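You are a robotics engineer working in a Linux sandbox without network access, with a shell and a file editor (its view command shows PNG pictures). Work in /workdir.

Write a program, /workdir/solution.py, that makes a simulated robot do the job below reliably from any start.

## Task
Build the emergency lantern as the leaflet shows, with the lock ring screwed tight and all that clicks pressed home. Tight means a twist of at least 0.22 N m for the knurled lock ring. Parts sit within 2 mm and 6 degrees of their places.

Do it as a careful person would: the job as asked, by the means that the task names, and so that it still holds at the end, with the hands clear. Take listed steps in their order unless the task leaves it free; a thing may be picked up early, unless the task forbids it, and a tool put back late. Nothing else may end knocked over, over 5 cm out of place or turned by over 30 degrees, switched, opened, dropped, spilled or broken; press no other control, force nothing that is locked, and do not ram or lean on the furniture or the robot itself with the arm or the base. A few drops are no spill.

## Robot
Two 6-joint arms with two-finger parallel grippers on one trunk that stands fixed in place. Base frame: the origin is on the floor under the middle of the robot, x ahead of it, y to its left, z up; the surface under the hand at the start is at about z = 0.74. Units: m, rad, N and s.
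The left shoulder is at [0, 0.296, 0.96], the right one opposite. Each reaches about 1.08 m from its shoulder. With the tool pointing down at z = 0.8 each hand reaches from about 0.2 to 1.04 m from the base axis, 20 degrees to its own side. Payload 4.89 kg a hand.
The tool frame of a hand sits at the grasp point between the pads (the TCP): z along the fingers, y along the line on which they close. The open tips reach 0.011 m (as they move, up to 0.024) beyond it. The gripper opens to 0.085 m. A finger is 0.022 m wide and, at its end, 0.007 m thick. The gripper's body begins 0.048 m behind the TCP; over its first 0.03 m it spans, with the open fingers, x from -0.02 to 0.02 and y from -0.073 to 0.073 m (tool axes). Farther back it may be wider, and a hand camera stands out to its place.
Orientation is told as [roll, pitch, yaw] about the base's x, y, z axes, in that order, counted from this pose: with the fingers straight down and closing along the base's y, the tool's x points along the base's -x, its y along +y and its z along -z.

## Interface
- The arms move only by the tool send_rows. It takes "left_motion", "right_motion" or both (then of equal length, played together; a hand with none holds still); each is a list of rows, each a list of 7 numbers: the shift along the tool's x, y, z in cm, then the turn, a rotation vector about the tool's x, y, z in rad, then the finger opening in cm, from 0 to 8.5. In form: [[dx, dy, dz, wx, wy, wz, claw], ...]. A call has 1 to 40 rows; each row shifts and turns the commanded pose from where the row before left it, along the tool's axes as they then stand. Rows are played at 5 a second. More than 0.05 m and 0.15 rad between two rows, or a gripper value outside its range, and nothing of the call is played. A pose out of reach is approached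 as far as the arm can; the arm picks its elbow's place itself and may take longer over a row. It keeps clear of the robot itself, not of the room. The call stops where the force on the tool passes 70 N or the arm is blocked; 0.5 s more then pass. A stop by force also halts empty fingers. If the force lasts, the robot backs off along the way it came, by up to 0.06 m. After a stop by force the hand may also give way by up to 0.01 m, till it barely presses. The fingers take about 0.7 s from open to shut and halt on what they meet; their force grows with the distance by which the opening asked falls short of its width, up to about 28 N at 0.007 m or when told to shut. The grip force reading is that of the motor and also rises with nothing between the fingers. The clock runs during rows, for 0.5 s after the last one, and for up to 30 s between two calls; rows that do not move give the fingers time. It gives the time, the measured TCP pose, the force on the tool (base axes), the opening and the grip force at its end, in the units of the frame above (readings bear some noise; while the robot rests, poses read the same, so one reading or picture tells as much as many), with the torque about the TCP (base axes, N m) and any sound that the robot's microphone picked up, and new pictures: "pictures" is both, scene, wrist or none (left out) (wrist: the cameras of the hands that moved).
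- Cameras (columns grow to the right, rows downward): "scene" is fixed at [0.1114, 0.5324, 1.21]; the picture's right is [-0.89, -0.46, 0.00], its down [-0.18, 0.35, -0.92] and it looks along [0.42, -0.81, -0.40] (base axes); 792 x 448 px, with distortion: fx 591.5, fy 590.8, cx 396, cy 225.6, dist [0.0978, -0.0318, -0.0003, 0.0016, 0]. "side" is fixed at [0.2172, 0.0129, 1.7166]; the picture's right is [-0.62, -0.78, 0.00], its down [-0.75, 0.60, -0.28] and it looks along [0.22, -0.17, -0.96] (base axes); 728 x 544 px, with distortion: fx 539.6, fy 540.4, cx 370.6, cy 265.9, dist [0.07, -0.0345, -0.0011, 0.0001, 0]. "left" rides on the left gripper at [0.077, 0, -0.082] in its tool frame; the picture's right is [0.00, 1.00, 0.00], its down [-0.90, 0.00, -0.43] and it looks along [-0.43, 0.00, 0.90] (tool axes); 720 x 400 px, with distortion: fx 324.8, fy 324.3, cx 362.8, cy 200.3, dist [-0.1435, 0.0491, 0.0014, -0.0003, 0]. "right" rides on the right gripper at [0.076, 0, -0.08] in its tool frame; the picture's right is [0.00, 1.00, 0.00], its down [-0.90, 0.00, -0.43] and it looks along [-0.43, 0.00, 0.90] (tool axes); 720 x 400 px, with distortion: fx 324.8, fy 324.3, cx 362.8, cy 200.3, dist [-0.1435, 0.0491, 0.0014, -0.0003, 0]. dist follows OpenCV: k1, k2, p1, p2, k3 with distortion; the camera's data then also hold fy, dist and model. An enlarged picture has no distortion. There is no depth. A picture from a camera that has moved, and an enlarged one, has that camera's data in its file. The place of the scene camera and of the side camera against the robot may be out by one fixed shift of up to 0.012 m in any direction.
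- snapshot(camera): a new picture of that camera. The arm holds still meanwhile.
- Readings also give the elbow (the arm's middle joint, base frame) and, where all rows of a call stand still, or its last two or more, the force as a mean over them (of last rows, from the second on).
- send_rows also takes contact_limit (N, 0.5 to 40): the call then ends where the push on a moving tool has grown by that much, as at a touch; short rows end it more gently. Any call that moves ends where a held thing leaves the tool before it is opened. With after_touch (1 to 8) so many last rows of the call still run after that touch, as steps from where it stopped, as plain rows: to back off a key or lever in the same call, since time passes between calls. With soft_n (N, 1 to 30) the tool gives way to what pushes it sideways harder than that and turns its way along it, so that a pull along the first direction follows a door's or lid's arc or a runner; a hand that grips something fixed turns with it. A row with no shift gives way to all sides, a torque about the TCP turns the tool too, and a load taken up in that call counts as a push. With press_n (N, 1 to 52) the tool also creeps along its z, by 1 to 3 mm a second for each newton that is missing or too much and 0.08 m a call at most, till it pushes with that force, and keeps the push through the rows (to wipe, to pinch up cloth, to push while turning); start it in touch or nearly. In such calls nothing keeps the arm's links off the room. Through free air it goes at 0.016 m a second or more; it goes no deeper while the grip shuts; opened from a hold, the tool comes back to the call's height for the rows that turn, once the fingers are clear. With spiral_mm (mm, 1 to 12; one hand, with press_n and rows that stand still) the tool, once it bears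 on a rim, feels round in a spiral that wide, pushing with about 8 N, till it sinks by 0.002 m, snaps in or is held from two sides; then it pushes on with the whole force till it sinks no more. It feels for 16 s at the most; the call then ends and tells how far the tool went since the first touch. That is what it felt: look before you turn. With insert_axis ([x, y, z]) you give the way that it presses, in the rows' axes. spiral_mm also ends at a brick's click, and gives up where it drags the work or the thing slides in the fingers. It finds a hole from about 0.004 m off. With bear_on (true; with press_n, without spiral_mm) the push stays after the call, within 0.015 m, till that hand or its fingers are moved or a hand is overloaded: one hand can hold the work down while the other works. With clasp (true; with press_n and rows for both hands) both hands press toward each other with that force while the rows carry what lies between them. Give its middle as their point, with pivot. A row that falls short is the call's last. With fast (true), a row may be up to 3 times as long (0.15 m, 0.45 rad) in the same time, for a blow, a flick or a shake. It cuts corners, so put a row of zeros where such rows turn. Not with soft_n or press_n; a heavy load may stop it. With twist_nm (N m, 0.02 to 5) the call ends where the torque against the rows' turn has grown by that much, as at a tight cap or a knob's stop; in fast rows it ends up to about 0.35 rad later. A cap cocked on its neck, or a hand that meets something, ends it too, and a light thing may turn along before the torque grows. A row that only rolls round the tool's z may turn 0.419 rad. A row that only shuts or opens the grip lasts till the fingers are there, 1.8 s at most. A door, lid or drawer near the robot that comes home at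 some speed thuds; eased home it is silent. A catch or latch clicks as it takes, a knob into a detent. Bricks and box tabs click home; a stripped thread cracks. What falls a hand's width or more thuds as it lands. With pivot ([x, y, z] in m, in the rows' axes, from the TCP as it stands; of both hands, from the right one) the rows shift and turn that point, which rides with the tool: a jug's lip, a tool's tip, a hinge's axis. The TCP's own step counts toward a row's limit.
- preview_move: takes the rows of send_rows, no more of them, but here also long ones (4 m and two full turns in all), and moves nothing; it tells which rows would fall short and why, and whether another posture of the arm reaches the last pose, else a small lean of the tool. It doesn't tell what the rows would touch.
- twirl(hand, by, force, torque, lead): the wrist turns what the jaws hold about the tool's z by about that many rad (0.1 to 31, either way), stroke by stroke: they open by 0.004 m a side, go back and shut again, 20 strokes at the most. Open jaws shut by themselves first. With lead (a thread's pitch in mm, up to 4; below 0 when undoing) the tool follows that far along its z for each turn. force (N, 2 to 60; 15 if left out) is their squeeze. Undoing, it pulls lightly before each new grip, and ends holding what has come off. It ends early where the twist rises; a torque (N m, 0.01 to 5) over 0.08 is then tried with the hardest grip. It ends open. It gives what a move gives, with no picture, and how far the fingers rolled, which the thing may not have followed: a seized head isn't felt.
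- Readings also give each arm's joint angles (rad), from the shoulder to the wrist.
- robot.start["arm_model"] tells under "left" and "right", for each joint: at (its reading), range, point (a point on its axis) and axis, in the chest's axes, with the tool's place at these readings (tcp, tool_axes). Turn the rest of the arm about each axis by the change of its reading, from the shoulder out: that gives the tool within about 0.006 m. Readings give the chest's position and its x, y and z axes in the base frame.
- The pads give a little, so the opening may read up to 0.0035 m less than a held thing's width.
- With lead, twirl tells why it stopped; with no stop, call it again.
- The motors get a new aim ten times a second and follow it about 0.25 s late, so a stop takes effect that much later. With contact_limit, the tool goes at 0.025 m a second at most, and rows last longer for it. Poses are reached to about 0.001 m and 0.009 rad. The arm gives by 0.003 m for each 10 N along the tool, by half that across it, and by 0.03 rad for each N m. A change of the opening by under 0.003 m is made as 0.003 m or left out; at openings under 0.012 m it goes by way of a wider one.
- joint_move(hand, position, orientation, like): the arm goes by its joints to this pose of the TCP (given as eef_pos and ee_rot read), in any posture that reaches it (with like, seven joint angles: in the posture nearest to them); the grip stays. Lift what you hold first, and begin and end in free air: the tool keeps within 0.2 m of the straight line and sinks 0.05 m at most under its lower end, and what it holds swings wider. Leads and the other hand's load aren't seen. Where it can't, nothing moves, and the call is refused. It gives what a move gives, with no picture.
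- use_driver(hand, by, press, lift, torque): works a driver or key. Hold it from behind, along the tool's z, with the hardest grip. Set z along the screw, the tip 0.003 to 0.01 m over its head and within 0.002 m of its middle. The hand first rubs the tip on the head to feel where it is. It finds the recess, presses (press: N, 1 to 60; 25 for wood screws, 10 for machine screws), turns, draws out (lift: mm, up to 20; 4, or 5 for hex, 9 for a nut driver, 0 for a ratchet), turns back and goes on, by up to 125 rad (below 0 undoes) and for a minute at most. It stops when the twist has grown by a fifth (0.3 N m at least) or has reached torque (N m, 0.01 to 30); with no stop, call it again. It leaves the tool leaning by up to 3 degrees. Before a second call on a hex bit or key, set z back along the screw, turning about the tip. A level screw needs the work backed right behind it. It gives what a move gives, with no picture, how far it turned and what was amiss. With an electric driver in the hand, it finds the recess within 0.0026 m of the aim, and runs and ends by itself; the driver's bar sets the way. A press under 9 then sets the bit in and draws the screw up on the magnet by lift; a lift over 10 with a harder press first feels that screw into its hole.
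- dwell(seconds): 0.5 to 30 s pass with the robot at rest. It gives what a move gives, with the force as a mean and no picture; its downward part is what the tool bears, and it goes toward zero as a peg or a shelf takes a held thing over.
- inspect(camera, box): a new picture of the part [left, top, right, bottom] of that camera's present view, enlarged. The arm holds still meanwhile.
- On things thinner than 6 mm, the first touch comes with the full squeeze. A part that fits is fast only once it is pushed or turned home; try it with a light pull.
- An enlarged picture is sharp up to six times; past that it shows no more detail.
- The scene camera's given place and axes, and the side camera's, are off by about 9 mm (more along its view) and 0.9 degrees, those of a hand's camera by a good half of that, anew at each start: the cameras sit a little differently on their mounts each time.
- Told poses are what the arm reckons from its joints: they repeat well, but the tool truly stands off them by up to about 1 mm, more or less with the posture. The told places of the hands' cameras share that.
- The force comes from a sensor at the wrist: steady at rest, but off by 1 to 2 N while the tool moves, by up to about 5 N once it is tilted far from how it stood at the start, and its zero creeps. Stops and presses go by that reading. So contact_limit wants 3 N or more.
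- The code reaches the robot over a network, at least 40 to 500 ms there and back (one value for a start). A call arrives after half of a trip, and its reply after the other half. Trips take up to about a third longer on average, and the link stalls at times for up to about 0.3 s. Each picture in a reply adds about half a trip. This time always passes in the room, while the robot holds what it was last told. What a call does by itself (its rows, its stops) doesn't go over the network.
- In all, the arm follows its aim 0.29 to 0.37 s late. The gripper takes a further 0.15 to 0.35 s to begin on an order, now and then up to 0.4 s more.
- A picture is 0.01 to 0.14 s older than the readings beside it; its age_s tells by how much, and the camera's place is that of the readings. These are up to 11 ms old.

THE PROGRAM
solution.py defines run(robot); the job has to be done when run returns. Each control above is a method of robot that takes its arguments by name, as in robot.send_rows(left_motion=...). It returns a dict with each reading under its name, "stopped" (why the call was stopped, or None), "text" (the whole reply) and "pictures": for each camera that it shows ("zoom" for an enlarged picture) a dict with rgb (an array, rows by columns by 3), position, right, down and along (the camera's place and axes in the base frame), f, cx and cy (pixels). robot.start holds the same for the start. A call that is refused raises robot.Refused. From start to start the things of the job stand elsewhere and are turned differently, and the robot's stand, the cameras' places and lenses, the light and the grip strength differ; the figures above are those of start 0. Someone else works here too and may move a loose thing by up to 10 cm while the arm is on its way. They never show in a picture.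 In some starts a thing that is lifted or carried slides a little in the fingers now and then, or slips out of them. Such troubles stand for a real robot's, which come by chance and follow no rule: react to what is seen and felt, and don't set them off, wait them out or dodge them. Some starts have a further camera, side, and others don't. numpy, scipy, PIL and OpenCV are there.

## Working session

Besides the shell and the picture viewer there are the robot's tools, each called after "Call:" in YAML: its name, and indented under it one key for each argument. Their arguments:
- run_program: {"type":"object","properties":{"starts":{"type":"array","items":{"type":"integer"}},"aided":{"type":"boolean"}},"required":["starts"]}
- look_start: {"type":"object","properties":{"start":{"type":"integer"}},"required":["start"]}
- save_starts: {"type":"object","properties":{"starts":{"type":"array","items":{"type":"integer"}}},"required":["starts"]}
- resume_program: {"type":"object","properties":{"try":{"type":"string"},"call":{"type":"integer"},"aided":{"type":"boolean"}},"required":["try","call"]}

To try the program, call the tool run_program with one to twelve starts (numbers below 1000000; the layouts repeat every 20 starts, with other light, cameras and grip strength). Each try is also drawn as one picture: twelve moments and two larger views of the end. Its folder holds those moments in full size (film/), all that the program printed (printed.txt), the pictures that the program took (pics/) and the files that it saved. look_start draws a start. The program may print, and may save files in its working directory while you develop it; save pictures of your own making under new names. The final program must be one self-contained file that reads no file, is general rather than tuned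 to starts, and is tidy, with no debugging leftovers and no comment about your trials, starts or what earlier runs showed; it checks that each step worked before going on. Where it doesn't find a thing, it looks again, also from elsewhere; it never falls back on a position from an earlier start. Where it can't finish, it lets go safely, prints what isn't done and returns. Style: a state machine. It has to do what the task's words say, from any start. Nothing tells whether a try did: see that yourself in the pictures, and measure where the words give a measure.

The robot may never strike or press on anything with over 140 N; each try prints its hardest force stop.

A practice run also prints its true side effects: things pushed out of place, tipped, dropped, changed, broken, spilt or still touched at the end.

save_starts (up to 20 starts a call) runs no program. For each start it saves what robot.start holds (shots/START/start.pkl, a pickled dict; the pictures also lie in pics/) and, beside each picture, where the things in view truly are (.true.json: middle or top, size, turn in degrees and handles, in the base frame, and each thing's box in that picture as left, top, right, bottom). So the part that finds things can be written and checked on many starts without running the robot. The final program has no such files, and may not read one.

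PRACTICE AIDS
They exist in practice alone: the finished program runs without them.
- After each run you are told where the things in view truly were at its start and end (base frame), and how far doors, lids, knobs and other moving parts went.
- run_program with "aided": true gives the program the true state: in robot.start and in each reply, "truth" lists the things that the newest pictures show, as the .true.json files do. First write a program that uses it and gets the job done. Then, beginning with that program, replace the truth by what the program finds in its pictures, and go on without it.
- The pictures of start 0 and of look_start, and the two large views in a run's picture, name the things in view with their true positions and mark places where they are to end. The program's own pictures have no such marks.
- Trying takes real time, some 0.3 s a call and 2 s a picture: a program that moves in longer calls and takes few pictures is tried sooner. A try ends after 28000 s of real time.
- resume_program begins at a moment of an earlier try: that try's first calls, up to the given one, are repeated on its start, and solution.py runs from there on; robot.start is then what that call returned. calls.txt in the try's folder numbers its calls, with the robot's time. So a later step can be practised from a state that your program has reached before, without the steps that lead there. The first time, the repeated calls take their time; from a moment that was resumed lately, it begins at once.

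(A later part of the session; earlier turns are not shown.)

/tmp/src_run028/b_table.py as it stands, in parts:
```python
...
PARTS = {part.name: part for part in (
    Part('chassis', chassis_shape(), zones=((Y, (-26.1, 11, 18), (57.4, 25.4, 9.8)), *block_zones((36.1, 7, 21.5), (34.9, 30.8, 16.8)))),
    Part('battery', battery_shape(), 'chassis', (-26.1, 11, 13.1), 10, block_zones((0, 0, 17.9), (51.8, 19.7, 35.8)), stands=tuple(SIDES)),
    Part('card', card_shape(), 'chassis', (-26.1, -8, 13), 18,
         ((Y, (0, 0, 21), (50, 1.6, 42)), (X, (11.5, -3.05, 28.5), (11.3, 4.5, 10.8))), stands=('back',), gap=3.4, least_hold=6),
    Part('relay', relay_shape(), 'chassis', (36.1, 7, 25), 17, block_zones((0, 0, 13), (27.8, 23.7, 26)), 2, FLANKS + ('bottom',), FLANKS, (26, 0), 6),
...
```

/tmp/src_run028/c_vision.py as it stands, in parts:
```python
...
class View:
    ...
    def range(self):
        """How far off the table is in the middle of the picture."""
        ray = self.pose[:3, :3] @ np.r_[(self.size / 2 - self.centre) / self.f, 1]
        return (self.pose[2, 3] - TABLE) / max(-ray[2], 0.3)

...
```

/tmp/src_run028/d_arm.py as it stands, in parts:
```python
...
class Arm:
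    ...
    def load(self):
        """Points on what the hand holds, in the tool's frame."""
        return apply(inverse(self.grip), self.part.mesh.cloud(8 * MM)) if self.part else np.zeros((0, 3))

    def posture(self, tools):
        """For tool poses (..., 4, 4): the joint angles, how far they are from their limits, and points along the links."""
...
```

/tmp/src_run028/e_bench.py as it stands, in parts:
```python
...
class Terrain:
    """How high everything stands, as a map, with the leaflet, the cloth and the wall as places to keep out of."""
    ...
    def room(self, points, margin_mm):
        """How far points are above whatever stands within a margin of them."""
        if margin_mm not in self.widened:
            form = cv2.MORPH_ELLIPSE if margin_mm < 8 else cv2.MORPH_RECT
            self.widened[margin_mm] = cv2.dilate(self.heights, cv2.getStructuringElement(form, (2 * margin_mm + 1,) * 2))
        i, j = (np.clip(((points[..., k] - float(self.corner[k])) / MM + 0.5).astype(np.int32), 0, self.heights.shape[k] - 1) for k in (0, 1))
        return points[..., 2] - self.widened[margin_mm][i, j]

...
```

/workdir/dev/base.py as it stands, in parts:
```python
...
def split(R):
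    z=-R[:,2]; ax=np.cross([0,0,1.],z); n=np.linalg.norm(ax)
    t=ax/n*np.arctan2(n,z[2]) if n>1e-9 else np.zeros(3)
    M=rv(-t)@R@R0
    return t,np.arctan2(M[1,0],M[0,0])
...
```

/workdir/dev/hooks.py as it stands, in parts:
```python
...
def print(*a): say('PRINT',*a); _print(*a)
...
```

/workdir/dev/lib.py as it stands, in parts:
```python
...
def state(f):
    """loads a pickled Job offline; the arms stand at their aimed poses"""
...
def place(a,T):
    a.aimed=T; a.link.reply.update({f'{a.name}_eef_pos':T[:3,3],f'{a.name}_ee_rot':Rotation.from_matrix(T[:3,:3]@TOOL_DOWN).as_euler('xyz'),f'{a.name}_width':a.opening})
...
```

```bash
cd /workdir; cat /tmp/t54.py; cat dev/summ.py; python3 dev/summ.py runs/028_start6[5-9] | cut -c1-220 | head -150
```

```text
exec(open('/workdir/dev/lib.py').read())
def report(a,b,T):
    ang,sp,links=a.posture(T); print(T[:3,3],T[:3,2],ang,sp)
    pts=[(n,apply(P,PARTS[n].mesh.cloud())) for n,P in b.poses.items()]
    for l in links:
        d=[(norm(p-l).min(),n,p[norm(p-l).argmin()]-l) for n,p in pts]; d=min(d,key=first)
        print(l.round(3),f'{Terrain(b).room(l[None],40)[0]:.3f} table {l[2]-TABLE:.3f} nearest {d[0]:.3f} {d[1]} {d[2].round(3)}')
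np.set_printoptions(precision=3)
job=state('/workdir/runs/028_start64/s0468_recover.pkl'); report(job.shop.right,job.bench,job.shop.right.aimed)
job=state(glob.glob('/workdir/runs/028_start63/s075*_insert.pkl')[0]); report(job.shop.left,job.bench,job.plan.origin@job.plan.grip); print(job.bench.boards[0][:3,3])
#!/usr/bin/env python3
"""summ.py runs/NNN_start* : one line per part plus anomalies"""
import sys,re,numpy as np
brief='-b' in sys.argv
for d in [a for a in sys.argv[1:] if a[0]!='-']:
    try: L=open(d+'/log.txt').read().split('\n')
    except FileNotFoundError: print('#####',d,'no log'); continue
    st=[l for l in L if ' == ' in l]
    print('#####',d,st[-1] if st else '')
    cur=None; line=''; n=0
    def out():
        global line,n
        if line and not brief and n<40: print(line[:400]); n+=1
        line=''
    for l in L:
        m=re.match(r'\[(\d+)\] +(\S+) ?(.*)',l)
        if not m: continue
        c,k,r=m.groups(); w=r.split()
        vec=lambda key,i=0:[float(x) for x in re.findall(r'\[([^\]]*)\]',r[r.index(key):])[i].split()] if key in r else None
        if k=='==':
            if len(w)>1 and w[1]!='clock' and w[1]!=cur: out(); cur=w[1]; line=f'{c} {cur}:'
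            if w[0] in('find','find_lantern'): line+=' '+w[0].upper()
        elif k in('PRINT','>>','CHAOS'):
            if 'torque grew' in r or 'sank and' in r: continue
            if r=='heard: snap, pop': line+=' SNAP-POP'; continue
            if r=='heard: snap': line+=' SNAP'; continue
            out(); n+=1
            if n<60: print('    !',c,r[:200])
            line=f'  {cur}+'
        elif k=='locate':
            t=vec('terr'); line+=f' L{w[1]}'+(f' ERR{t}' if t and max(map(abs,t))>3 else '')
        elif k=='plan': line+=f' {w[0][0].upper()}:{w[1]}'+(f'(t{w[9]})' if max(map(int,w[9].split("/")))>10 else '')
        elif k=='grip':
            v=vec('moved')
            if max(map(abs,v[:3]))>.7: line+=f' G{w[1]}{v[:3]}'
        elif k=='held':
            t=vec('terr'); ti=re.search(r'tilt (\d+)/(\d+)',r)
            if t and (max(map(abs,np.subtract(t,[0,0,3 if cur=='deck' else .5])))>2 or abs(int(ti[1])-int(ti[2]))>2): line+=f' HERR{t}{ti[1]}/{ti[2]}'
        elif k=='imprint':
            if float(w[1])>max(.3,float(w[0])+.1) and float(w[2][:-2])>=3: line+=f' SLID({r})'
        elif k=='soft': line+=f' soft{w[-1]}:{vec("off")[2]}'
        elif k=='push':
            v=vec('off'); line+=f' {w[-1]}N:{v[2]}'
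        elif k=='spiral': line+=' SPIRAL'
        elif k=='stroke': last=w[-1]; line=re.sub(r' M\S+$','',line)+f' M{float(last):.2f}'
        elif k=='refit':
            v=vec('moved')
            if v and (max(map(abs,v[:2]))>1.2 or abs(v[5])>1.5): line+=f' refit-{w[0]}{[v[0],v[1],v[5]]}'
        elif k=='outline':
            if float(w[0])<.55: line+=f' o{w[0]}'
        elif k=='seated': line+=f' S{w[1]}'
        elif k=='free':
            v=vec('moved')
            if max(map(abs,v[:3]))>1 or max(map(abs,v[3:5]))>3: line+=f' free{w[1]}{v}'
    out()
##### runs/028_start65 [860] == finish  clock 2101 real 2542 cpu 278 rss 408
32 chassis: L0.60 L:fit
    ! 46 stopped in row 3 (left hand): the held thing left the tool; the commanded pose is now the measured one
  chassis+
    ! 46 pick: the chassis is not where it was
  chassis+ FIND L0.66 L0.60 L:fit L0.62
92 battery: L0.03 ERR[43.0, 5.0, -6.0]
    ! 99 locate: the battery is not where it was
  battery+ FIND L0.81 L0.79 R:fit 5N:0.0 S0.80
148 card: L0.87 L:fit(t15/15)
    ! 164 drop card 2 20
  card+
    ! 166 insert: the card is not where it was
  card+ FIND L0.81 L0.81 L:shift(t52/48) FIND L0.77 L0.80 R:fit(t30/60)
    ! 237 offset [0.8 0.2 0]
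  card+ 5N:14.8 10N:-0.8 S0.94
253 relay: L0.71 L:fit(t56/45) G0.75[-1.0, -0.1, -0.5] 5N:3.1 10N:-0.7 4N:5.5 SNAP 22N:0.9 4N:0.8 S0.58 free0.73[0.0, -0.2, 1.2, 0.1, 0.0, 0.6]
293 shell: L0.81 R:fit 5N:0.7 4N:2.0 SNAP 22N:-0.1 4N:0.8 S0.82
331 rocker: L0.86 L:fit 5N:0.9 S0.78
363 jack: L0.72 R:fit
    ! 379 drop jack 1 11
  jack+
    ! 381 insert: the jack is not where it was
  jack+ FIND L0.70 L0.66 R:fit 5N:29.0 10N:28.8 soft11:6.9 4N:0.7 S0.67
434 deck: L0.78 R:fit
    ! 449 offset [-1.1 0.4 0]
  deck+ 5N:-0.1 4N:1.9 SNAP 22N:0.4 4N:1.1 S0.70 free0.85[0.0, 0.3, 1.3, -0.2, 0.1, -0.2]
475 diode: L0.73 R:fit(t20/0)
    ! 492 offset [0.5 1.1 0]
  diode+ 5N:6.8 10N:6.2 soft11:1.0 4N:0.8 S0.77
510 reflector: L0.73 L:fit
    ! 527 drop reflector 0 9
  reflector+
    ! 529 insert: the reflector is not where it was
  reflector+ FIND L0.71 L0.72 R:fit
    ! 564 offset [-0.6 -0.6 0]
  reflector+ 5N:0.0 S0.74
579 dome: L0.65 R:fit(t16/30) 5N:0.8 S0.73
612 ring: L0.64 R:fit 5N:40.4 10N:0.9 M0.38 S0.56
718 fuse: L0.80 R:regrip(t25/30) L0.75 R:fit(t60/30)
    ! 755 offset [0.9 0.4 0]
    ! 796 offset [-1.0 -0.5 0]
    ! 836 offset [0.4 1.2 0]
    ! 861 The lantern is built.
##### runs/028_start66 [1000] == finish deck clock 2449 real 3225 cpu 961 rss 410
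32 chassis: L0.68 L:fit L0.71
59 battery: L0.75 L:fit
    ! 75 offset [1.0 -0.5 0]
  battery+ 5N:0.4 S0.82
90 card: L0.92 L:fit(t15/15)
    ! 104 stopped in row 9 (left hand): the held thing left the tool; the commanded pose is now the measured one
  card+
    ! 104 pick: the card is not where it was
  card+ FIND L0.89 L0.92 L:fit(t15/15) 5N:0.1 S0.94
151 relay: L0.74 R:fit(t14/60)
    ! 167 drop relay 6 17
  relay+
    ! 169 insert: the relay is not where it was
  relay+ FIND L0.76 L0.78 R:regrip(t45/45) L0.73 L:fit(t45/45)
    ! 227 offset [0.3 -1.0 0]
  relay+ SLID(0.21 0.59 11.2px [1.6 0.  1. ] 0.0) HERR[-1.0, 1.0, 0.0]0/4 HERR[0.0, 1.0, 0.0]0/3 5N:2.2 10N:0.0 4N:6.1 22N:4.8 4N:5.0 SNAP soft22:0.9 4N:0.9 S0.67
257 shell: L0.90 L:fit SLID(0.15 0.75 11.7px [ 0.2  0.  10.1] 0.0) 5N:1.0 4N:1.5 SNAP 22N:1.0 4N:0.3 o0.50 S0.84
297 rocker: L0.85 R:fit 5N:0.3 S0.78
328 jack: L0.77 L:fit 5N:0.3 S0.61
360 deck: L0.76 R:fit
    ! 376 drop deck 11 17
  deck+
    ! 378 insert: the deck is not where it was
  deck+ FIND L0.13 ERR[237.0, 147.0, -47.0]
    ! 442 find: the deck is nowhere to be seen
  deck+ FIND L0.09 ERR[258.0, 136.0, -66.0] L0.13 ERR[238.0, 144.0, -52.0]
    ! 510 find: the deck is nowhere to be seen
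  deck+ FIND L0.05 ERR[254.0, 153.0, -68.0] L0.14 ERR[237.0, 147.0, -47.0] L0.19 ERR[-7.0, -13.0, -28.0]
    ! 586 find: the deck is nowhere to be seen
  deck+ FIND L0.12 ERR[243.0, 142.0, -45.0]
    ! 650 find: the deck is nowhere to be seen
  deck+ FIND L0.05 ERR[255.0, 142.0, -61.0] L0.07 ERR[277.0, -78.0, -11.0] L0.06 ERR[243.0, 49.0, -52.0] L0.12 ERR[242.0, 146.0, -46.0]
    ! 734 find: the deck is nowhere to be seen
  deck+ FIND L0.07 ERR[256.0, 136.0, -69.0] L0.12 ERR[242.0, 145.0, -46.0]
    ! 802 find: the deck is nowhere to be seen
  deck+ FIND L0.12 ERR[243.0, 144.0, -45.0]
    ! 866 find: the deck is nowhere to be seen
  deck+ FIND L0.11 ERR[229.0, 144.0, -52.0] L0.13 ERR[239.0, 145.0, -52.0]
    ! 936 find: the deck is nowhere to be seen
  deck+ FIND L0.12 ERR[243.0, 144.0, -46.0]
    ! 1000 find: the deck is nowhere to be seen
    ! 1001 Not fitted: deck, diode, reflector, dome, ring, fuse, knob, handle
##### runs/028_start67 [768] == finish  clock 1672 real 2169 cpu 205 rss 411
32 chassis: L0.68 R:fit
    ! 48 drop chassis 18 27
  chassis+
    ! 50 set_down: the chassis is not where it was
  chassis+ FIND L0.70 L0.72 R:fit o0.21
    ! 75 pick: the chassis is not where it was
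  chassis+ FIND L0.68 L0.66 R:fit L0.73
117 battery: L0.80 L:fit
    ! 133 offset [0.7 0.8 0]
  battery+ 5N:1.4 10N:1.4 S0.80
149 card: L0.90 L:fit(t15/15)
    ! 164 drop card 7 21
  card+
    ! 166 insert: the card is not where it was
  card+ FIND L0.65 L0.66 R:fit(t30/60) 5N:-0.4 S0.93
214 relay: L0.76 R:fit(t30/60) 5N:1.8 10N:-1.4 4N:5.5 SNAP 22N:0.7 4N:0.8 S0.59 free0.74[0.1, -0.2, 1.3, -0.9, 0.0, -0.6]
255 shell: L0.82 L:fit 5N:1.4 10N:1.3 4N:2.4 SNAP 22N:-0.9 4N:1.3 o0.54 S0.81 free0.96[-0.8, 0.0, 1.1, 0.0, 0.0, 0.1]
298 rocker: L0.85 L:fit
    ! 313 offset [-0.5 0.8 0]
  rocker+ 5N:1.0 S0.76
328 jack: L0.75 L:fit
    ! 343 offset [-0.6 1.0 0]
  jack+ 5N:0.9 S0.59
358 deck: L0.79 R:fit
    ! 374 offset [-0.4 1.1 0]
  deck+ 5N:2.1 10N:0.0 4N:2.4 SNAP 22N:1.2 4N:1.4 S0.70
400 diode: L0.75 L:fit(t13/0)
    ! 416 offset [-1.1 -0.4 0]
  diode+ 5N:1.5 10N:1.5 S0.77
432 reflector: L0.74 R:fit 5N:0.4 S0.69
463 dome: L0.74 R:fit
    ! 480 offset [0.6 -0.7 0]
  dome+ 5N:-0.1 S0.80
495 ring: L0.63 R:fit(t21/30)
    ! 511 drop ring 2 22
  ring+
    ! 513 insert: the ring is not where it was
  ring+ FIND L0.60 L0.61 R:fit(t22/30) refit-deck[-1.6, -0.1, 0.8] 5N:-0.4 M0.41 refit-deck[1.7, -0.4, -0.5] S0.56
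630 fuse: L0.89 R:regrip(t15/15) L0.77 R:fit(t45/45) refit-deck[-1.3, 0.4, 0.2] 5N:0.5 4N:5.6 SNAP 22N:-0.8 4N:-0.7 S0.91
691 knob: L0.74 R:fit(t30/30)
    ! 707 offset [-0.8 0.6 0]
    ! 746 offset [0.2 -0.8 0]
    ! 769 The lantern is built.
##### runs/028_start68 [823] == finish  clock 2004 real 2406 cpu 210 rss 411
32 chassis: L0.77 L:fit L0.65
59 battery: L0.81 R:fit
    ! 77 drop battery 10 16
  battery+
    ! 79 insert: the battery is not where it was
  battery+ FIND L0.76 L0.77 L:fit(t45/45) G0.73[-0.8, 0.0, -0.3]
    ! 112 offset [1.1 -0.2 0]
  battery+ 5N:0.7 S0.79
127 card: L0.92 L:fit(t15/15)
    ! 142 offset [-1.1 -0.2 0]
  card+ 5N:0.4 S0.96
157 relay: L0.73 R:fit(t54/45) refit-chassis[-0.5, -1.6, 0.0] 5N:2.6 10N:-1.3 4N:5.6 SNAP 22N:1.1 4N:1.0 S0.62 free0.77[-0.1, 0.4, 1.2, -0.8, 0.2, -0.4]
199 shell: L0.88 R:fit
    ! 214 offset [-0.9 -0.3 0]
  shell+ 5N:0.1 4N:1.6 SNAP 22N:1.0 4N:0.5 S0.84
238 rocker: L0.82 R:fit
    ! 253 drop rocker 5 13
  rocker+
```

```bash
cd /workdir; python3 dev/summ.py runs/028_start6[89] | cut -c1-220 | sed -n 22,110p; python3 /tmp/t54.py
```

```text
    ! 255 insert: the rocker is not where it was
  rocker+ FIND L0.75 L0.73 L:regrip(t13/15) L0.74 R:regrip(t45/45) L0.88 R:fit
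    ! 334 offset [0.8 -0.4 0]
  rocker+ 5N:28.6 10N:28.4 soft11:5.4 4N:0.4 S0.83
352 jack: L0.74 L:fit 5N:28.5 10N:0.8 S0.62
386 deck: L0.80 R:fit G0.67[-0.8, -0.2, -0.5]
    ! 402 offset [0.8 0.4 0]
  deck+ 5N:0.0 4N:2.4 22N:2.3 4N:2.4 22N:2.3 4N:2.3 SNAP 26N:0.8 4N:1.2 S0.71 free0.86[0.1, 0.3, 1.1, -0.1, 0.1, -0.2]
433 diode: L0.80 R:fit 5N:1.4 10N:1.4 S0.70
464 reflector: L0.74 R:fit 5N:0.5 S0.75
496 dome: L0.70 R:fit 5N:0.4 S0.79
527 ring: L0.57 R:fit(t23/30) 5N:-0.1 M0.38 S0.63
628 fuse: L0.86 R:shift(t15/15) HERR[-5.0, -1.0, 2.0]90/74
    ! 643 drop fuse 14 21
  fuse+
    ! 644 heard: thud
  fuse+
    ! 645 set_down: the fuse is not where it was
  fuse+ FIND L0.70 L0.76 R:shift(t37/43) FIND L0.84 L0.69 R:fit(t30/60) 5N:2.0 10N:-1.0 4N:5.2 SNAP 22N:0.1 4N:0.1 S0.88
740 knob: L0.88 R:fit(t30/30) 5N:-0.7 4N:0.8 SNAP-POP 22N:-0.2 SNAP 4N:-0.4 S0.80
    ! 824 The lantern is built.
##### runs/028_start69 [808] == find rocker clock 2651 real 4199 cpu 1140 rss 393
32 chassis: L0.71 R:fit L0.76
60 battery: L0.76 R:fit 5N:0.6 S0.85
91 card: L0.91 L:fit(t15/15) refit-chassis[-1.6, 0.3, 0.1] 5N:-0.3 S0.96
123 relay: L0.66 L:fit(t55/45)
    ! 138 offset [-1.0 -0.3 0]
  relay+ 5N:2.7 10N:-1.2 4N:5.2 22N:4.5 4N:4.6 SNAP soft22:0.4 4N:0.7 S0.60 free0.75[0.1, -0.3, 1.1, -0.1, -0.1, 0.0]
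169 shell: L0.83 L:fit 5N:0.6 4N:1.8 SNAP 22N:1.1 4N:0.6 S0.84
210 rocker: L0.88 L:fit
    ! 225 offset [1.1 -0.3 0]
  rocker+ SLID(0.03 0.38 12.8px [0.1 0.  3.9] -3.1)
    ! 229 stopped in row 4 (left hand): the held thing left the tool; the commanded pose is now the measured one
  rocker+
    ! 229 insert: the rocker is not where it was
  rocker+ FIND L0.35 ERR[-73.0, -137.0, -19.0] L0.04 ERR[160.0, 422.0, -12.0] L0.11 ERR[207.0, 398.0, 13.0]
    ! 308 find: the rocker is nowhere to be seen
  rocker+ FIND L0.06 ERR[-64.0, -42.0, -14.0] L0.07 ERR[158.0, 417.0, -7.0] L0.07 ERR[208.0, 377.0, -13.0] L0.29 ERR[-74.0, -139.0, -15.0] L0.15 ERR[-61.0, -324.0, -22.0]
    ! 398 find: the rocker is nowhere to be seen
  rocker+ FIND L0.06 ERR[-61.0, -44.0, -15.0] L0.05 ERR[158.0, 417.0, -7.0] L0.06 ERR[209.0, 375.0, -12.0] L0.18 ERR[-60.0, -320.0, -22.0]
    ! 481 find: the rocker is nowhere to be seen
  rocker+ FIND L0.05 ERR[-69.0, -41.0, -7.0] L0.06 ERR[204.0, 376.0, -10.0] L0.05 ERR[162.0, 411.0, -6.0] L0.35 ERR[-75.0, -138.0, -15.0] L0.13 ERR[-67.0, -356.0, -22.0]
    ! 570 find: the rocker is nowhere to be seen
  rocker+ FIND L0.17 ERR[103.0, -379.0, -14.0] L0.05 ERR[160.0, 416.0, -7.0] L0.06 ERR[209.0, 376.0, -12.0] L0.17 ERR[-61.0, -322.0, -22.0]
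    ! 653 find: the rocker is nowhere to be seen
  rocker+ FIND L0.07 ERR[162.0, 410.0, -7.0] L0.05 ERR[203.0, 376.0, -6.0]
    ! 724 find: the rocker is nowhere to be seen
  rocker+ FIND L0.10 ERR[157.0, 420.0, -8.0] L0.06 ERR[207.0, 375.0, -7.0] L0.27 ERR[-77.0, -142.0, -20.0] L0.13 ERR[-61.0, -325.0, -22.0]
    ! 808 find: the rocker is nowhere to be seen
  rocker+ FIND L0.05 ERR[156.0, 419.0, -7.0]
[ 0.666 -0.103  0.789] [ 0.691 -0.182 -0.7  ] [0.451 0.811 1.896 3.367 2.054 0.551] 0.7873762611181481
[ 0.344 -0.299  1.253] 0.513 table 0.513 nearest 0.447 deck [ 0.139  0.056 -0.421]
[ 0.412 -0.25   1.075] 0.335 table 0.335 nearest 0.253 deck [ 0.072  0.007 -0.243]
[ 0.493 -0.227  0.897] 0.065 table 0.157 nearest 0.065 deck [ 0.004 -0.    -0.065]
[ 0.457 -0.154  0.897] 0.152 table 0.157 nearest 0.090 deck [ 0.027 -0.056 -0.065]
[ 0.419 -0.097  0.89 ] 0.150 table 0.150 nearest 0.137 deck [ 0.05  -0.102 -0.077]
[ 0.463 -0.076  0.928] 0.169 table 0.188 nearest 0.165 deck [ 0.02  -0.133 -0.096]
[ 0.491 -0.057  0.967] 0.208 table 0.227 nearest 0.204 deck [-0.001 -0.152 -0.135]
[ 0.54  -0.07   0.917] 0.158 table 0.177 nearest 0.163 deck [-0.006 -0.131 -0.095]
[ 0.558 -0.109  0.77 ] [ 0.865 -0.002 -0.502] [ 0.846  1.036  1.696  3.584  2.273 -2.625] 0.4297867085980691
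[0.313 0.156 1.176] 0.436 table 0.436 nearest 0.490 dome [ 0.113 -0.368 -0.304]
[0.354 0.088 0.997] 0.250 table 0.257 nearest 0.332 dome [ 0.076 -0.298 -0.126]
[0.417 0.039 0.817] 0.067 table 0.077 nearest 0.241 deck [-0.004 -0.241 -0.002]
[ 0.355 -0.015  0.817] 0.070 table 0.077 nearest 0.187 deck [ 0.019 -0.186 -0.002]
[ 0.3   -0.054  0.808] 0.068 table 0.068 nearest 0.164 deck [ 0.071 -0.148 -0.001]
[ 0.327 -0.084  0.854] 0.114 table 0.114 nearest 0.131 deck [ 0.044 -0.117 -0.04 ]
[ 0.339 -0.109  0.898] 0.152 table 0.158 nearest 0.129 deck [ 0.033 -0.092 -0.083]
[ 0.401 -0.109  0.862] 0.102 table 0.122 nearest 0.103 ring [ 0.027 -0.093 -0.035]
[ 0.505 -0.457  0.741]
```

```bash
cd /workdir; grep -n "leant\|lean" runs/*/log.txt | cut -c1-260 | head -30; cat /tmp/t11.py; cat /tmp/t30.py; cat dev/lib.py
```

```text
runs/028_start63/log.txt:543:[745]    >> the left forearm leant on something, up to 6 N
runs/028_start63/log.txt:545:[746]    >> the left forearm leant on something, up to 11 N
runs/028_start63/log.txt:548:[748]    >> the left forearm leant on something, up to 12 N
runs/028_start64/log.txt:347:[467]    >> the right forearm leant on something, up to 50 N
runs/028_start64/log.txt:348:[468]    >> the right forearm leant on something, up to 83 N
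runs/028_start64/log.txt:353:[469]    >> the right forearm leant on something, up to 41 N
runs/028_start64/log.txt:356:[471]    >> the right forearm leant on something, up to 39 N
runs/028_start64/log.txt:357:[472]    >> the right forearm leant on something, up to 78 N
runs/028_start64/log.txt:362:[473]    >> the right forearm leant on something, up to 33 N
runs/028_start64/log.txt:365:[475]    >> the right forearm leant on something, up to 53 N
runs/028_start64/log.txt:366:[476]    >> the right forearm leant on something, up to 78 N
runs/028_start64/log.txt:371:[477]    >> the right forearm leant on something, up to 41 N
runs/028_start64/log.txt:393:[519]    >> the right forearm leant on something, up to 54 N
runs/028_start64/log.txt:394:[520]    >> the right forearm leant on something, up to 84 N
runs/028_start64/log.txt:399:[521]    >> the right forearm leant on something, up to 41 N
runs/028_start64/log.txt:402:[523]    >> the right forearm leant on something, up to 52 N
runs/028_start64/log.txt:403:[524]    >> the right forearm leant on something, up to 86 N
runs/028_start64/log.txt:408:[525]    >> the right forearm leant on something, up to 44 N
runs/028_start64/log.txt:411:[527]    >> the right forearm leant on something, up to 41 N
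runs/028_start64/log.txt:412:[528]    >> the right forearm leant on something, up to 82 N
runs/028_start64/log.txt:417:[529]    >> the right forearm leant on something, up to 41 N
exec(open('/workdir/dev/lib.py').read())
class L: pass
link=L(); link.robot=L(); link.robot.start=link.reply=pickle.load(open('/workdir/shots/0/start.pkl','rb'))
arms=[Arm(link,n) for n in('left','right')]

t=time.time(); print({n:len(p.grips[0]) for n,p in PARTS.items()},time.time()-t)
for s in map(int,sys.argv[1:]):
    b=Bench(); b.boards=pickle.load(open(f'/tmp/boards{s}.pkl','rb')); b.poses=pickle.load(open(f'/tmp/found{s}.pkl','rb')); row=[]; t0=time.time()
    for n,p in PARTS.items():
        P=Planner(b,arms,p)
        goal=pose(b.gap+[-.07,0.01,0]) if n=='chassis' else b.seat(p)
        try:
            pl=P.plan(); T=b.poses[n]@pl.grip
            row.append(f"{n[:4]}:{pl.arm.name[0]}{dict(fit='',regrip='*',shift='#')[pl.purpose]} {pl.cost:.1f} w{pl.width*1000:.0f} g{pl.gap*1000:.0f} t{np.degrees(np.arccos(-T[2,2])):.0f}/{np.degrees(np.arccos(-(pl.place@pl.grip)[2,2].clip(-1,1))):.0f};")
        except Trouble as e: row.append(n+':FAIL;')
        b.poses[n]=goal
    print(s,*row,f'{time.time()-t0:.0f}s',flush=True)
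exec(open('/workdir/dev/lib.py').read())
class L: pass
link=L(); link.robot=L(); link.robot.start=link.reply=pickle.load(open('/workdir/shots/0/start.pkl','rb'))
arms=[Arm(link,n) for n in('left','right')]
def stable(p):
    H=ConvexHull(p.mesh.points); com=p.body.cloud(2*MM).mean(0); out=[]
    for e in H.equations:
        n=e[:3]; on=p.mesh.points[abs(p.mesh.points@n+e[3])<0.2*MM]
        R=turn(swing(n,-UP)); q=((on-com)@R.T)[:,:2]
        try: h=ConvexHull(q); m=-h.equations[:,2].max()
        except Exception: continue
        key=np.array([np.hypot(n[0],n[1]),0,n[2]]) if p.ways==ROUND else abs(n)*[1,1,0]+n*[0,0,1] if p.ways==2 else n
        if m>(0.3 if p.ways==ROUND else 1.5)*MM and all(key@k<.97 for k,_ in out): out.append((key,R))
    return out
if __name__=='__main__':
  s=int(sys.argv[1]); rng=np.random.default_rng(s)
  b=Bench(); b.boards=pickle.load(open(f'/tmp/boards{s}.pkl','rb')); b.poses=pickle.load(open(f'/tmp/found{s}.pkl','rb'))
  for n,p in PARTS.items():
    goal=pose(b.gap+[-.07,0.01,0]) if n=='chassis' else b.seat(p)
    if len(sys.argv)<3 or n in sys.argv[2:]:
      row=[];t0=time.time()
      for key,R in stable(p):
        spot=Planner(b,arms,p).free_spots(2)[0]
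        b.poses[n]=p.placed(spot,turn(rng.uniform(0,6.3)*UP)@R); txt=f'{key.round(1)}'.replace(' ','',1); sh=False
        for k in range(4):
            pl=Planner(b,arms,p).plan()
            if not pl: txt+=' NONE'; break
            T=b.poses[n]@pl.grip
            txt+=f" {pl.arm.name[0]}{dict(fit='',regrip='*',shift='#')[pl.purpose]}{pl.cost:.0f}w{pl.width*1000:.0f}t{np.degrees(np.arccos(-T[2,2].clip(-1,1))):.0f}/{np.degrees(np.arccos(-(pl.place@pl.grip)[2,2].clip(-1,1))):.0f}"
            if pl.purpose=='fit': break
            b.poses[n]=pl.place
            if pl.purpose=="shift":
                txt+=f" st{p.steadiness(pl.place[:3,:3]):.2f}"; side=max(p.stands,key=lambda s:-pl.place[2,:3]@SIDES[s]) if p.steadiness(pl.place[:3,:3])>.3 else p.rest_of(pl.place); b.poses[n]=p.placed(apply(pl.place,p.middle)-p.height_lying(pl.place[:3,:3])*UP,turn(swing(pl.place[:3,:3]@SIDES[side],-UP))@pl.place[:3,:3])
            sh=pl.purpose=='shift'
        row.append(txt)
      print(n,f'{time.time()-t0:.0f}s',' | '.join(row),flush=True)
    b.poses[n]=goal; b.built.append(n)
"""dev helper: loads the src modules and survey logs"""
import glob,pickle,sys,os,time
os.environ.setdefault('OMP_NUM_THREADS','1'); os.environ.setdefault('OPENBLAS_NUM_THREADS','1')
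for f in sorted(glob.glob('/workdir/src/*.py')): exec(compile(open(f).read(),f,'exec'))
cv2.setNumThreads(1)
np.set_printoptions(suppress=True,linewidth=200,precision=2)
def survey(s):
    L,tr=pickle.load(open(glob.glob(f'/workdir/runs/00[678]_start{s}/log.pkl')[0],'rb'))
    cams={h:Camera() for h in('left','right')}
    return [View(e['rgb'],e['f'],e['c'],e['tool'],e['width'],cams[e['h']]) for e in L],cams,tr
def draw(view,things,blockers=(),img=None,gamma=0.8):
    img=(255*(view.rgb[:,:,::-1]/255.)**gamma).astype(np.uint8).copy() if img is None else img
    for m,T in things:
        e=Edges(view,m,T,[b for b in blockers if b[0] is not m],most=1200)
        for (u,v),o in zip(view.project(apply(T,e.points)),e.outline): cv2.circle(img,(int(u*16),int(v*16)),10,(0,0,255) if o else (255,255,0),-1,cv2.LINE_AA,4)
    return img
def montage(ims,out,cols=2,sc=1,names=None):
    ims=[cv2.resize(i[::-1,::-1],None,fx=sc,fy=sc,interpolation=cv2.INTER_AREA) for i in ims]
    for i,n in zip(ims,names or []): cv2.putText(i,str(n),(3,14),0,0.45,(0,255,255),1)
    H=max(i.shape[0] for i in ims);W=max(i.shape[1] for i in ims); M=np.zeros((-(-len(ims)//cols)*H,cols*W,3),np.uint8)
    for k,i in enumerate(ims): M[k//cols*H:k//cols*H+i.shape[0],k%cols*W:k%cols*W+i.shape[1]]=i
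    cv2.imwrite(out,M)
def tw(T): return np.r_[T[:3,3],turn_vector(T[:3,:3])]*1000
def calibrated(s):
    V,cams,tr=survey(s); cache=f'/tmp/cal{s}.pkl'
    if os.path.exists(cache):
        for h,(m,g) in pickle.load(open(cache,'rb')).items(): cams[h].mount,cams[h].grey=m,g
        return renew(V),cams,tr
    for h,k in(('left',0),('right',4)):
        cams[h].balance(V[k+3].rgb)
        q=cams[h].calibrate(V[k:k+3])
        if q<.7: print('poor calibration',s,h,q)
    pickle.dump({h:(c.mount,c.grey) for h,c in cams.items()},open(cache,'wb'))
    return renew(V),cams,tr
def truth_of(tr,n): return [v for k,v in tr.items() if n in k.split() or ' ' in n and n in k][0]
def crops(V,part,T,others=(),n=3,px=260,extra=None):
    out=[]; c=apply(T,part.mesh.middle)
    for v in V:
        uv=v.project(c)
        if v.inside(uv,10) and len(out)<n and not v.hidden(apply(inverse(v.pose),c)[None],v.faces(v.hand))[0]:
            r=part.mesh.radius*v.scale(c)*1.25; k=px/(2*r)
            w=View(cv2.warpAffine(v.rgb,np.array([[k,0,px/2-k*uv[0]],[0,k,px/2-k*uv[1]]]),(px,px),flags=cv2.INTER_CUBIC),v.f*k,(v.centre-uv)*k+px/2,v.tool,.085,v.camera)
            w.hand=v.hand; out.append(draw(w,[(part.mesh,T)],[*v.hand,*others],gamma=.7))
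    return out+[np.zeros((px,px,3),np.uint8)]*(n-len(out))
def truth_pose(tr,n):
    t=truth_of(tr,n); T=pose(t['centre'])@spin(np.radians(t['yaw']))@pose(-PARTS[n].mesh.middle)
    if n=='deck': T[2,3]=t['foot_top_z'][1]-.0272
    return T
def detail(S,T):
    m=S.part.mesh; vs=S.showing(T); return np.round([*edge_support(m,T,vs,S.blockers),tone_support(m,T,vs,S.blockers)],2)

def renew(V):
    for v in V: v.pose=v.tool@v.camera.mount; v.from_room=inverse(v.pose); v.maps={}
    return V

def state(f):
    """loads a pickled Job offline; the arms stand at their aimed poses"""
    class L: pass
    link=L(); link.reply={}; link.clicks=0
    class U(pickle.Unpickler):
        def persistent_load(self,p): return PARTS[p[1]] if p[0]=='part' else link if p[0]=='link' else None
    def rev(o,memo):
        if id(o) in memo: return memo[id(o)]
        if type(o) is dict and '__cls' in o:
            n=memo[id(o)]=object.__new__(globals()[o['__cls']]); n.__dict__.update({k:rev(v,memo) for k,v in o.items() if k!='__cls'}); return n
        if type(o) in(list,tuple): n=memo[id(o)]=type(o)(rev(v,memo) for v in o); return n
        return o
    job=rev(U(open(f,'rb')).load()[0],{})
    for a in job.shop.arms: place(a,a.aimed)
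    return job
def place(a,T):
    a.aimed=T; a.link.reply.update({f'{a.name}_eef_pos':T[:3,3],f'{a.name}_ee_rot':Rotation.from_matrix(T[:3,:3]@TOOL_DOWN).as_euler('xyz'),f'{a.name}_width':a.opening})
def note(*a): pass

def load(f):
    d=pickle.load(open(f,'rb')); V=[]
    for e in d['views']:
        c=Camera(); c.mount,c.grey=e['mount'],e['grey']; V.append(View(cv2.imdecode(e['jpg'],1),e['f'],e['c'],e['tool'],e['width'],c,[(PARTS[n].mesh,T) for n,T in e.get('held',[])]))
    b=Bench(); b.poses=d['poses']; b.boards=d['boards']
    return d,V,b
def agrees(part,T,t,lim=14):
    tilt=np.degrees(np.arccos(np.clip(T[2,2],-1,1))); yaw=np.degrees(np.arctan2(T[1,0],T[0,0]))
    per={1:360,2:180}.get(part.ways)
    return abs(tilt-t['tilt'])<lim and (per is None or abs(T[2,0])>.8 or abs((yaw-t['yaw']+per/2)%per-per/2)<lim)
```

```bash
cd /workdir; ls runs/028_start69 | grep -v "^[vs][0-9]" | head; ls runs/028_start69/film; tail -5 runs/028_start69/log.txt | cut -c1-200; tail -3 runs/028_start69/calls.txt | cut -c1-200; grep -n "shirt" -r runs/028_start69/*.txt | head -3 | cut -c1-300; python3 - <<'E'
import json,glob
for s in (100,101,109,105):
    for f in glob.glob(f'/workdir/shots/{s}/pics/*scene*.true.json')+glob.glob(f'/workdir/shots/{s%100}/pics/*scene*.true.json'):
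        d=json.load(open(f)); d=d if isinstance(d,list) else d.get('things',d)
        print(f,[(t['name'],t.get('centre'),t.get('size')) for t in d if not any(k in t['name'] for k in 'chassis battery card relay shell rocker jack deck diode reflector dome ring fuse knob handle'.split())])
E
```

```text
calls.txt
film
film.png
log.txt
pics
printed.txt
solution.py
00_0s.png
01_84s.png
02_130s.png
03_231s.png
04_372s.png
05_610s.png
06_889s.png
07_1246s.png
08_1566s.png
09_1953s.png
10_2311s.png
11_2821s.png
[818] find rocker 0.06  terr [-62 -29 -11] tilt 87/91 yaw -86/-177.0
[827] find rocker 0.06  terr [-35 -34 -10] tilt 175/91 yaw 178/-177.0
[836] find rocker 0.11  terr [-61 -49 -2] tilt 93/91 yaw 88/-177.0
[846] find rocker 0.18  terr [158 419 -9] tilt 167/91 yaw -59/-177.0
[852] locate rocker 0.05  terr [156 419 -7] tilt 180/91 yaw -54/-177.0
854 2816.4 s send_rows
855 2816.7 s inspect
856 2821.3 s send_rows
/workdir/shots/0/pics/000_scene.true.json [('lantern lamp parts board', [0.505, -0.407, 0.75], [0.23, 0.27, 0.02])]
/workdir/shots/1/pics/000_scene.true.json [('lantern lamp parts board', [0.605, -0.357, 0.75], [0.23, 0.27, 0.02])]
/workdir/shots/9/pics/000_scene.true.json [('lantern body parts board', [0.6, 0.101, 0.75], [0.23, 0.27, 0.02])]
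/workdir/shots/5/pics/000_scene.true.json [('lantern lamp parts board', [0.505, -0.357, 0.75], [0.23, 0.27, 0.02])]
```

View /workdir/runs/028_start69/film.png

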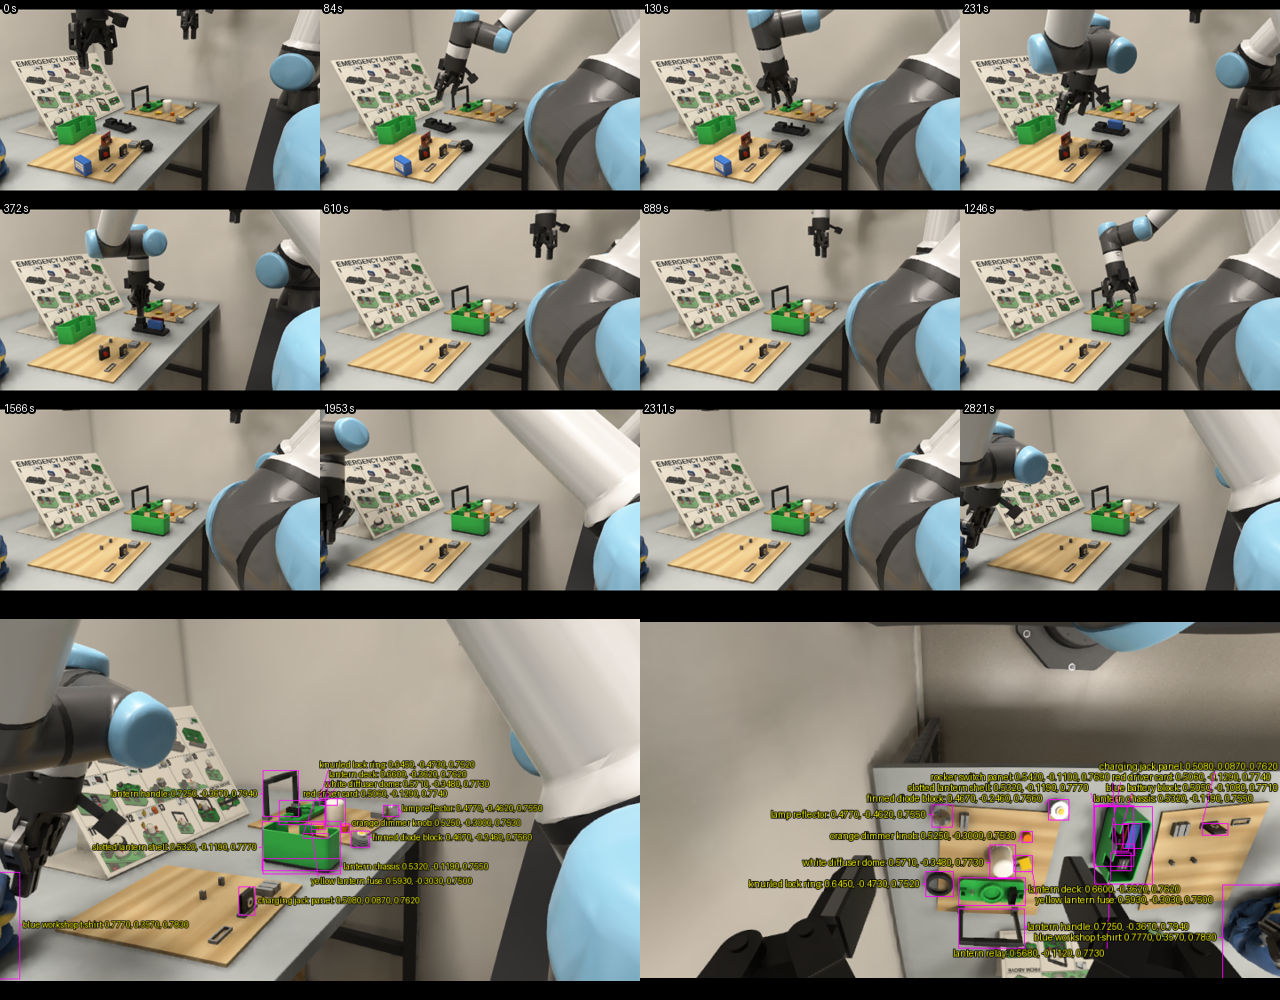

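```bash
cd /workdir; cat > /tmp/t60.py <<'E'
exec(open('/workdir/dev/lib.py').read())
np.set_printoptions(precision=3)
for s in range(100,120):
    L,tr=pickle.load(open(glob.glob(f'/workdir/runs/00[678]_start{s}/log.pkl')[0],'rb'))
    B=pickle.load(open(f'/tmp/boards{s}.pkl','rb'))[0][:3,3]
    o=[(k,np.round(np.array(v['centre'])-B,3).tolist(),v['size'],v.get('yaw')) for k,v in tr.items() if not any(n in k.split() for n in PARTS) and 'board' not in k]
    print(s,o)
E
python3 /tmp/t60.py | cut -c1-250
cat > /tmp/t61.py <<'E'
exec(open('/workdir/dev/lib.py').read())
np.set_printoptions(precision=3)
rows=[]
for f in sorted(glob.glob('/workdir/runs/02[368]_start*/s*_insert.pkl')+glob.glob('/workdir/runs/02[368]_start*/s*_set_down.pkl')):
    try: job=state(f)
    except Exception as e: continue
    p=job.plan; t=Terrain(job.bench); t.heights=None
    t=Terrain(job.bench)
    for k,T in (('pick',p.origin@p.grip),('place',p.place@p.grip)):
        links=p.arm.posture(T)[2]
        if abs(T[2,2])<.85: rows.append((t.room(links,10),t.room(links,40),f[14:],job.part.name,k))
print(len(rows))
for i in range(1,8):
    print('link',i)
    for r in sorted(rows,key=lambda r:r[0][i])[:5]: print('   ',r[0][i].round(3),r[1][i].round(3),*r[2:])
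E
timeout 500 python3 /tmp/t61.py
```

```text
100 []
101 []
102 []
103 []
104 []
105 []
106 []
107 []
108 []
109 []
110 []
111 []
112 []
113 []
114 []
115 []
116 []
117 []
118 []
119 []Traceback (most recent call last):
  File "/tmp/t61.py", line 7, in <module>
    p=job.plan; t=Terrain(job.bench); t.heights=None
                  ~~~~~~~^^^^^^^^^^^
  File "/workdir/src/e_bench.py", line 59, in __init__
    self.wall, self.snags = right[1] - 0.243, bench.snags
                                              ^^^^^^^^^^^
AttributeError: 'Bench' object has no attribute 'snags'
```

```bash
cd /workdir; sed -i 's/p=job.plan; t=Terrain(job.bench); t.heights=None/p=job.plan; job.bench.snags=[]/' /tmp/t61.py; timeout 500 python3 /tmp/t61.py; cat > /tmp/t62.py <<'E'
exec(open('/workdir/dev/lib.py').read())
np.set_printoptions(precision=3)
for d in sorted(glob.glob('/workdir/runs/02[368]_start*')):
    fs=sorted(glob.glob(d+'/v*.pkl'))
    if not fs: continue
    e=pickle.load(open(fs[-1],'rb'))
    if 'truth' not in e: continue
    B=e['boards'][0][:3,3]
    print(d[14:],[(k,np.round(np.array(v['centre'])-B,3).tolist(),v['size'],v.get('yaw'),v.get('foot_top_z')) for k,v in e['truth'].items() if not any(n in k.split() for n in PARTS) and 'board' not in k])
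E
python3 /tmp/t62.py | cut -c1-250
```

```text
127
link 1
    0.179 0.179 026_start31/s0336_set_down.pkl jack place
    0.211 0.211 028_start60/s0793_insert.pkl fuse pick
    0.235 0.223 026_start33/s0560_insert.pkl fuse pick
    0.236 0.214 026_start31/s0189_insert.pkl relay pick
    0.257 0.25 028_start63/s0750_insert.pkl fuse pick
link 2
    0.05 0.05 028_start64/s0464_set_down.pkl diode place
    0.05 0.05 028_start64/s0468_set_down.pkl diode place
    0.05 0.05 028_start64/s0472_set_down.pkl diode place
    0.05 0.05 028_start64/s0516_set_down.pkl diode place
    0.05 0.05 028_start64/s0520_set_down.pkl diode place
link 3
    0.077 0.07 028_start63/s0750_insert.pkl fuse pick
    0.089 0.089 026_start31/s0336_set_down.pkl jack place
    0.089 0.089 028_start63/s0182_set_down.pkl card place
    0.095 0.078 026_start34/s0218_set_down.pkl rocker place
    0.11 0.11 028_start62/s0111_insert.pkl battery pick
link 4
    0.068 0.068 028_start63/s0750_insert.pkl fuse pick
    0.079 0.079 028_start63/s0182_set_down.pkl card place
    0.101 0.101 028_start61/s0175_insert.pkl relay pick
    0.121 0.121 028_start63/s0182_set_down.pkl card pick
    0.122 0.122 026_start4/s0162_insert.pkl relay pick
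link 5
    0.114 0.114 028_start63/s0750_insert.pkl fuse pick
    0.128 0.128 028_start68/s0112_insert.pkl battery pick
    0.131 0.131 028_start63/s0182_set_down.pkl card place
    0.134 0.134 028_start60/s0226_insert.pkl card place
    0.136 0.136 028_start63/s0182_set_down.pkl card pick
link 6
    0.054 0.054 028_start60/s0890_set_down.pkl knob place
    0.115 0.052 028_start60/s0337_set_down.pkl shell place
    0.121 0.121 026_start32/s0137_insert.pkl relay place
    0.135 0.072 028_start68/s0311_set_down.pkl rocker pick
    0.136 0.073 028_start62/s0292_set_down.pkl jack place
link 7
    0.079 0.077 028_start60/s0226_insert.pkl card place
    0.093 0.093 028_start68/s0112_insert.pkl battery pick
    0.095 0.095 028_start60/s0151_set_down.pkl card place
    0.102 0.102 028_start63/s0750_insert.pkl fuse pick
    0.105 0.105 028_start60/s0189_set_down.pkl card pickTraceback (most recent call last):
  File "/tmp/t62.py", line 9, in <module>
    print(d[14:],[(k,np.round(np.array(v['centre'])-B,3).tolist(),v['size'],v.get('yaw'),v.get('foot_top_z')) for k,v in e['truth'].items() if not any(n in k.split() for n in PARTS) and 'board' not in k])
                                                                  ~^^^^^^^^
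KeyError: 'size'
```

```bash
cd /workdir; sed -i "s/,v\['size'\],v.get('yaw'),v.get('foot_top_z'))/,{a:b for a,b in v.items() if a not in ('name','centre','box','boxes')})/" /tmp/t62.py; python3 /tmp/t62.py | cut -c1-250; sed -i 's/\[:5\]/[:(22 if i==2 else 0)]/' /tmp/t61.py; python3 /tmp/t61.py | grep -v "64/s0[45]"
```

```text
028_start60 [('lantern leaflet', [0.28, 0.21, 0.133], {'size': [0.42, 0.193, 0.265], 'yaw': -90.0, 'tilt': 0, 'foot_top_z': [0.74, 1.005]}), ('blue workshop t-shirt', [0.172, 0.715, 0.044], {'corners': [[0.593, 0.409, 0.742], [0.615, 0.232, 0.801], [
028_start61 [('blue workshop t-shirt', [0.173, 0.714, 0.044], {'corners': [[0.693, 0.458, 0.742], [0.715, 0.282, 0.801], [0.868, 0.286, 0.743], [0.843, 0.505, 0.747]], 'top_z': 0.884, 'own_corners': [[0.872, 0.366, 0.744], [0.768, 0.338, 0.742], [0.8
028_start62 [('lantern leaflet', [0.284, 0.221, 0.133], {'size': [0.42, 0.193, 0.265], 'yaw': -92.0, 'tilt': 0, 'foot_top_z': [0.74, 1.005]})]
028_start63 [('lantern leaflet', [0.275, 0.114, 0.132], {'size': [0.42, 0.193, 0.265], 'yaw': -88.0, 'tilt': 0, 'foot_top_z': [0.74, 1.005]})]
028_start64 [('lantern leaflet', [0.278, 0.221, 0.132], {'size': [0.42, 0.193, 0.265], 'yaw': -90.0, 'tilt': 0, 'foot_top_z': [0.74, 1.005]}), ('blue workshop t-shirt', [0.173, 0.714, 0.043], {'corners': [[0.693, 0.358, 0.742], [0.715, 0.182, 0.801],
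028_start65 [('lantern leaflet', [0.285, 0.217, 0.133], {'size': [0.42, 0.193, 0.265], 'yaw': -90.0, 'tilt': 0, 'foot_top_z': [0.74, 1.005]})]
028_start66 [('lantern leaflet', [0.273, 0.236, 0.132], {'size': [0.42, 0.193, 0.265], 'yaw': -87.0, 'tilt': 0, 'foot_top_z': [0.74, 1.005]})]
028_start67 [('lantern leaflet', [0.272, 0.134, 0.133], {'size': [0.42, 0.193, 0.265], 'yaw': -90.0, 'tilt': 0, 'foot_top_z': [0.74, 1.005]}), ('blue workshop t-shirt', [0.173, 0.715, 0.044], {'corners': [[0.793, 0.459, 0.742], [0.815, 0.282, 0.801],
028_start68 [('lantern leaflet', [0.266, 0.25, 0.133], {'size': [0.42, 0.193, 0.265], 'yaw': -93.0, 'tilt': 0, 'foot_top_z': [0.74, 1.005]})]
028_start69 [('lantern leaflet', [0.287, 0.235, 0.133], {'size': [0.42, 0.193, 0.265], 'yaw': -89.0, 'tilt': 0, 'foot_top_z': [0.74, 1.005]}), ('blue workshop t-shirt', [0.172, 0.716, 0.043], {'corners': [[0.693, 0.459, 0.742], [0.719, 0.275, 0.8], [
127
link 1
link 2
    0.067 0.067 028_start63/s0750_insert.pkl fuse pick
    0.089 0.089 026_start31/s0336_set_down.pkl jack place
    0.089 0.089 028_start63/s0182_set_down.pkl card place
    0.11 0.11 028_start62/s0111_insert.pkl battery pick
    0.11 0.11 028_start61/s0175_insert.pkl relay pick
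    0.12 0.111 028_start60/s0358_insert.pkl shell pick
    0.124 0.117 028_start63/s0182_set_down.pkl card pick
    0.124 0.124 026_start31/s0189_insert.pkl relay pick
    0.13 0.13 026_start4/s0162_insert.pkl relay pick
    0.13 0.13 028_start64/s0162_insert.pkl relay pick
    0.131 0.131 023_start4/s0162_insert.pkl relay pick
    0.131 0.131 023_start4/s0173_insert.pkl relay pick
    0.131 0.131 023_start4/s0185_insert.pkl relay pick
    0.131 0.131 023_start4/s0196_set_down.pkl relay pick
    0.131 0.131 023_start4/s0196_set_down.pkl relay place
    0.131 0.084 028_start63/s0275_insert.pkl relay pick
link 3
link 4
link 5
link 6
link 7
```

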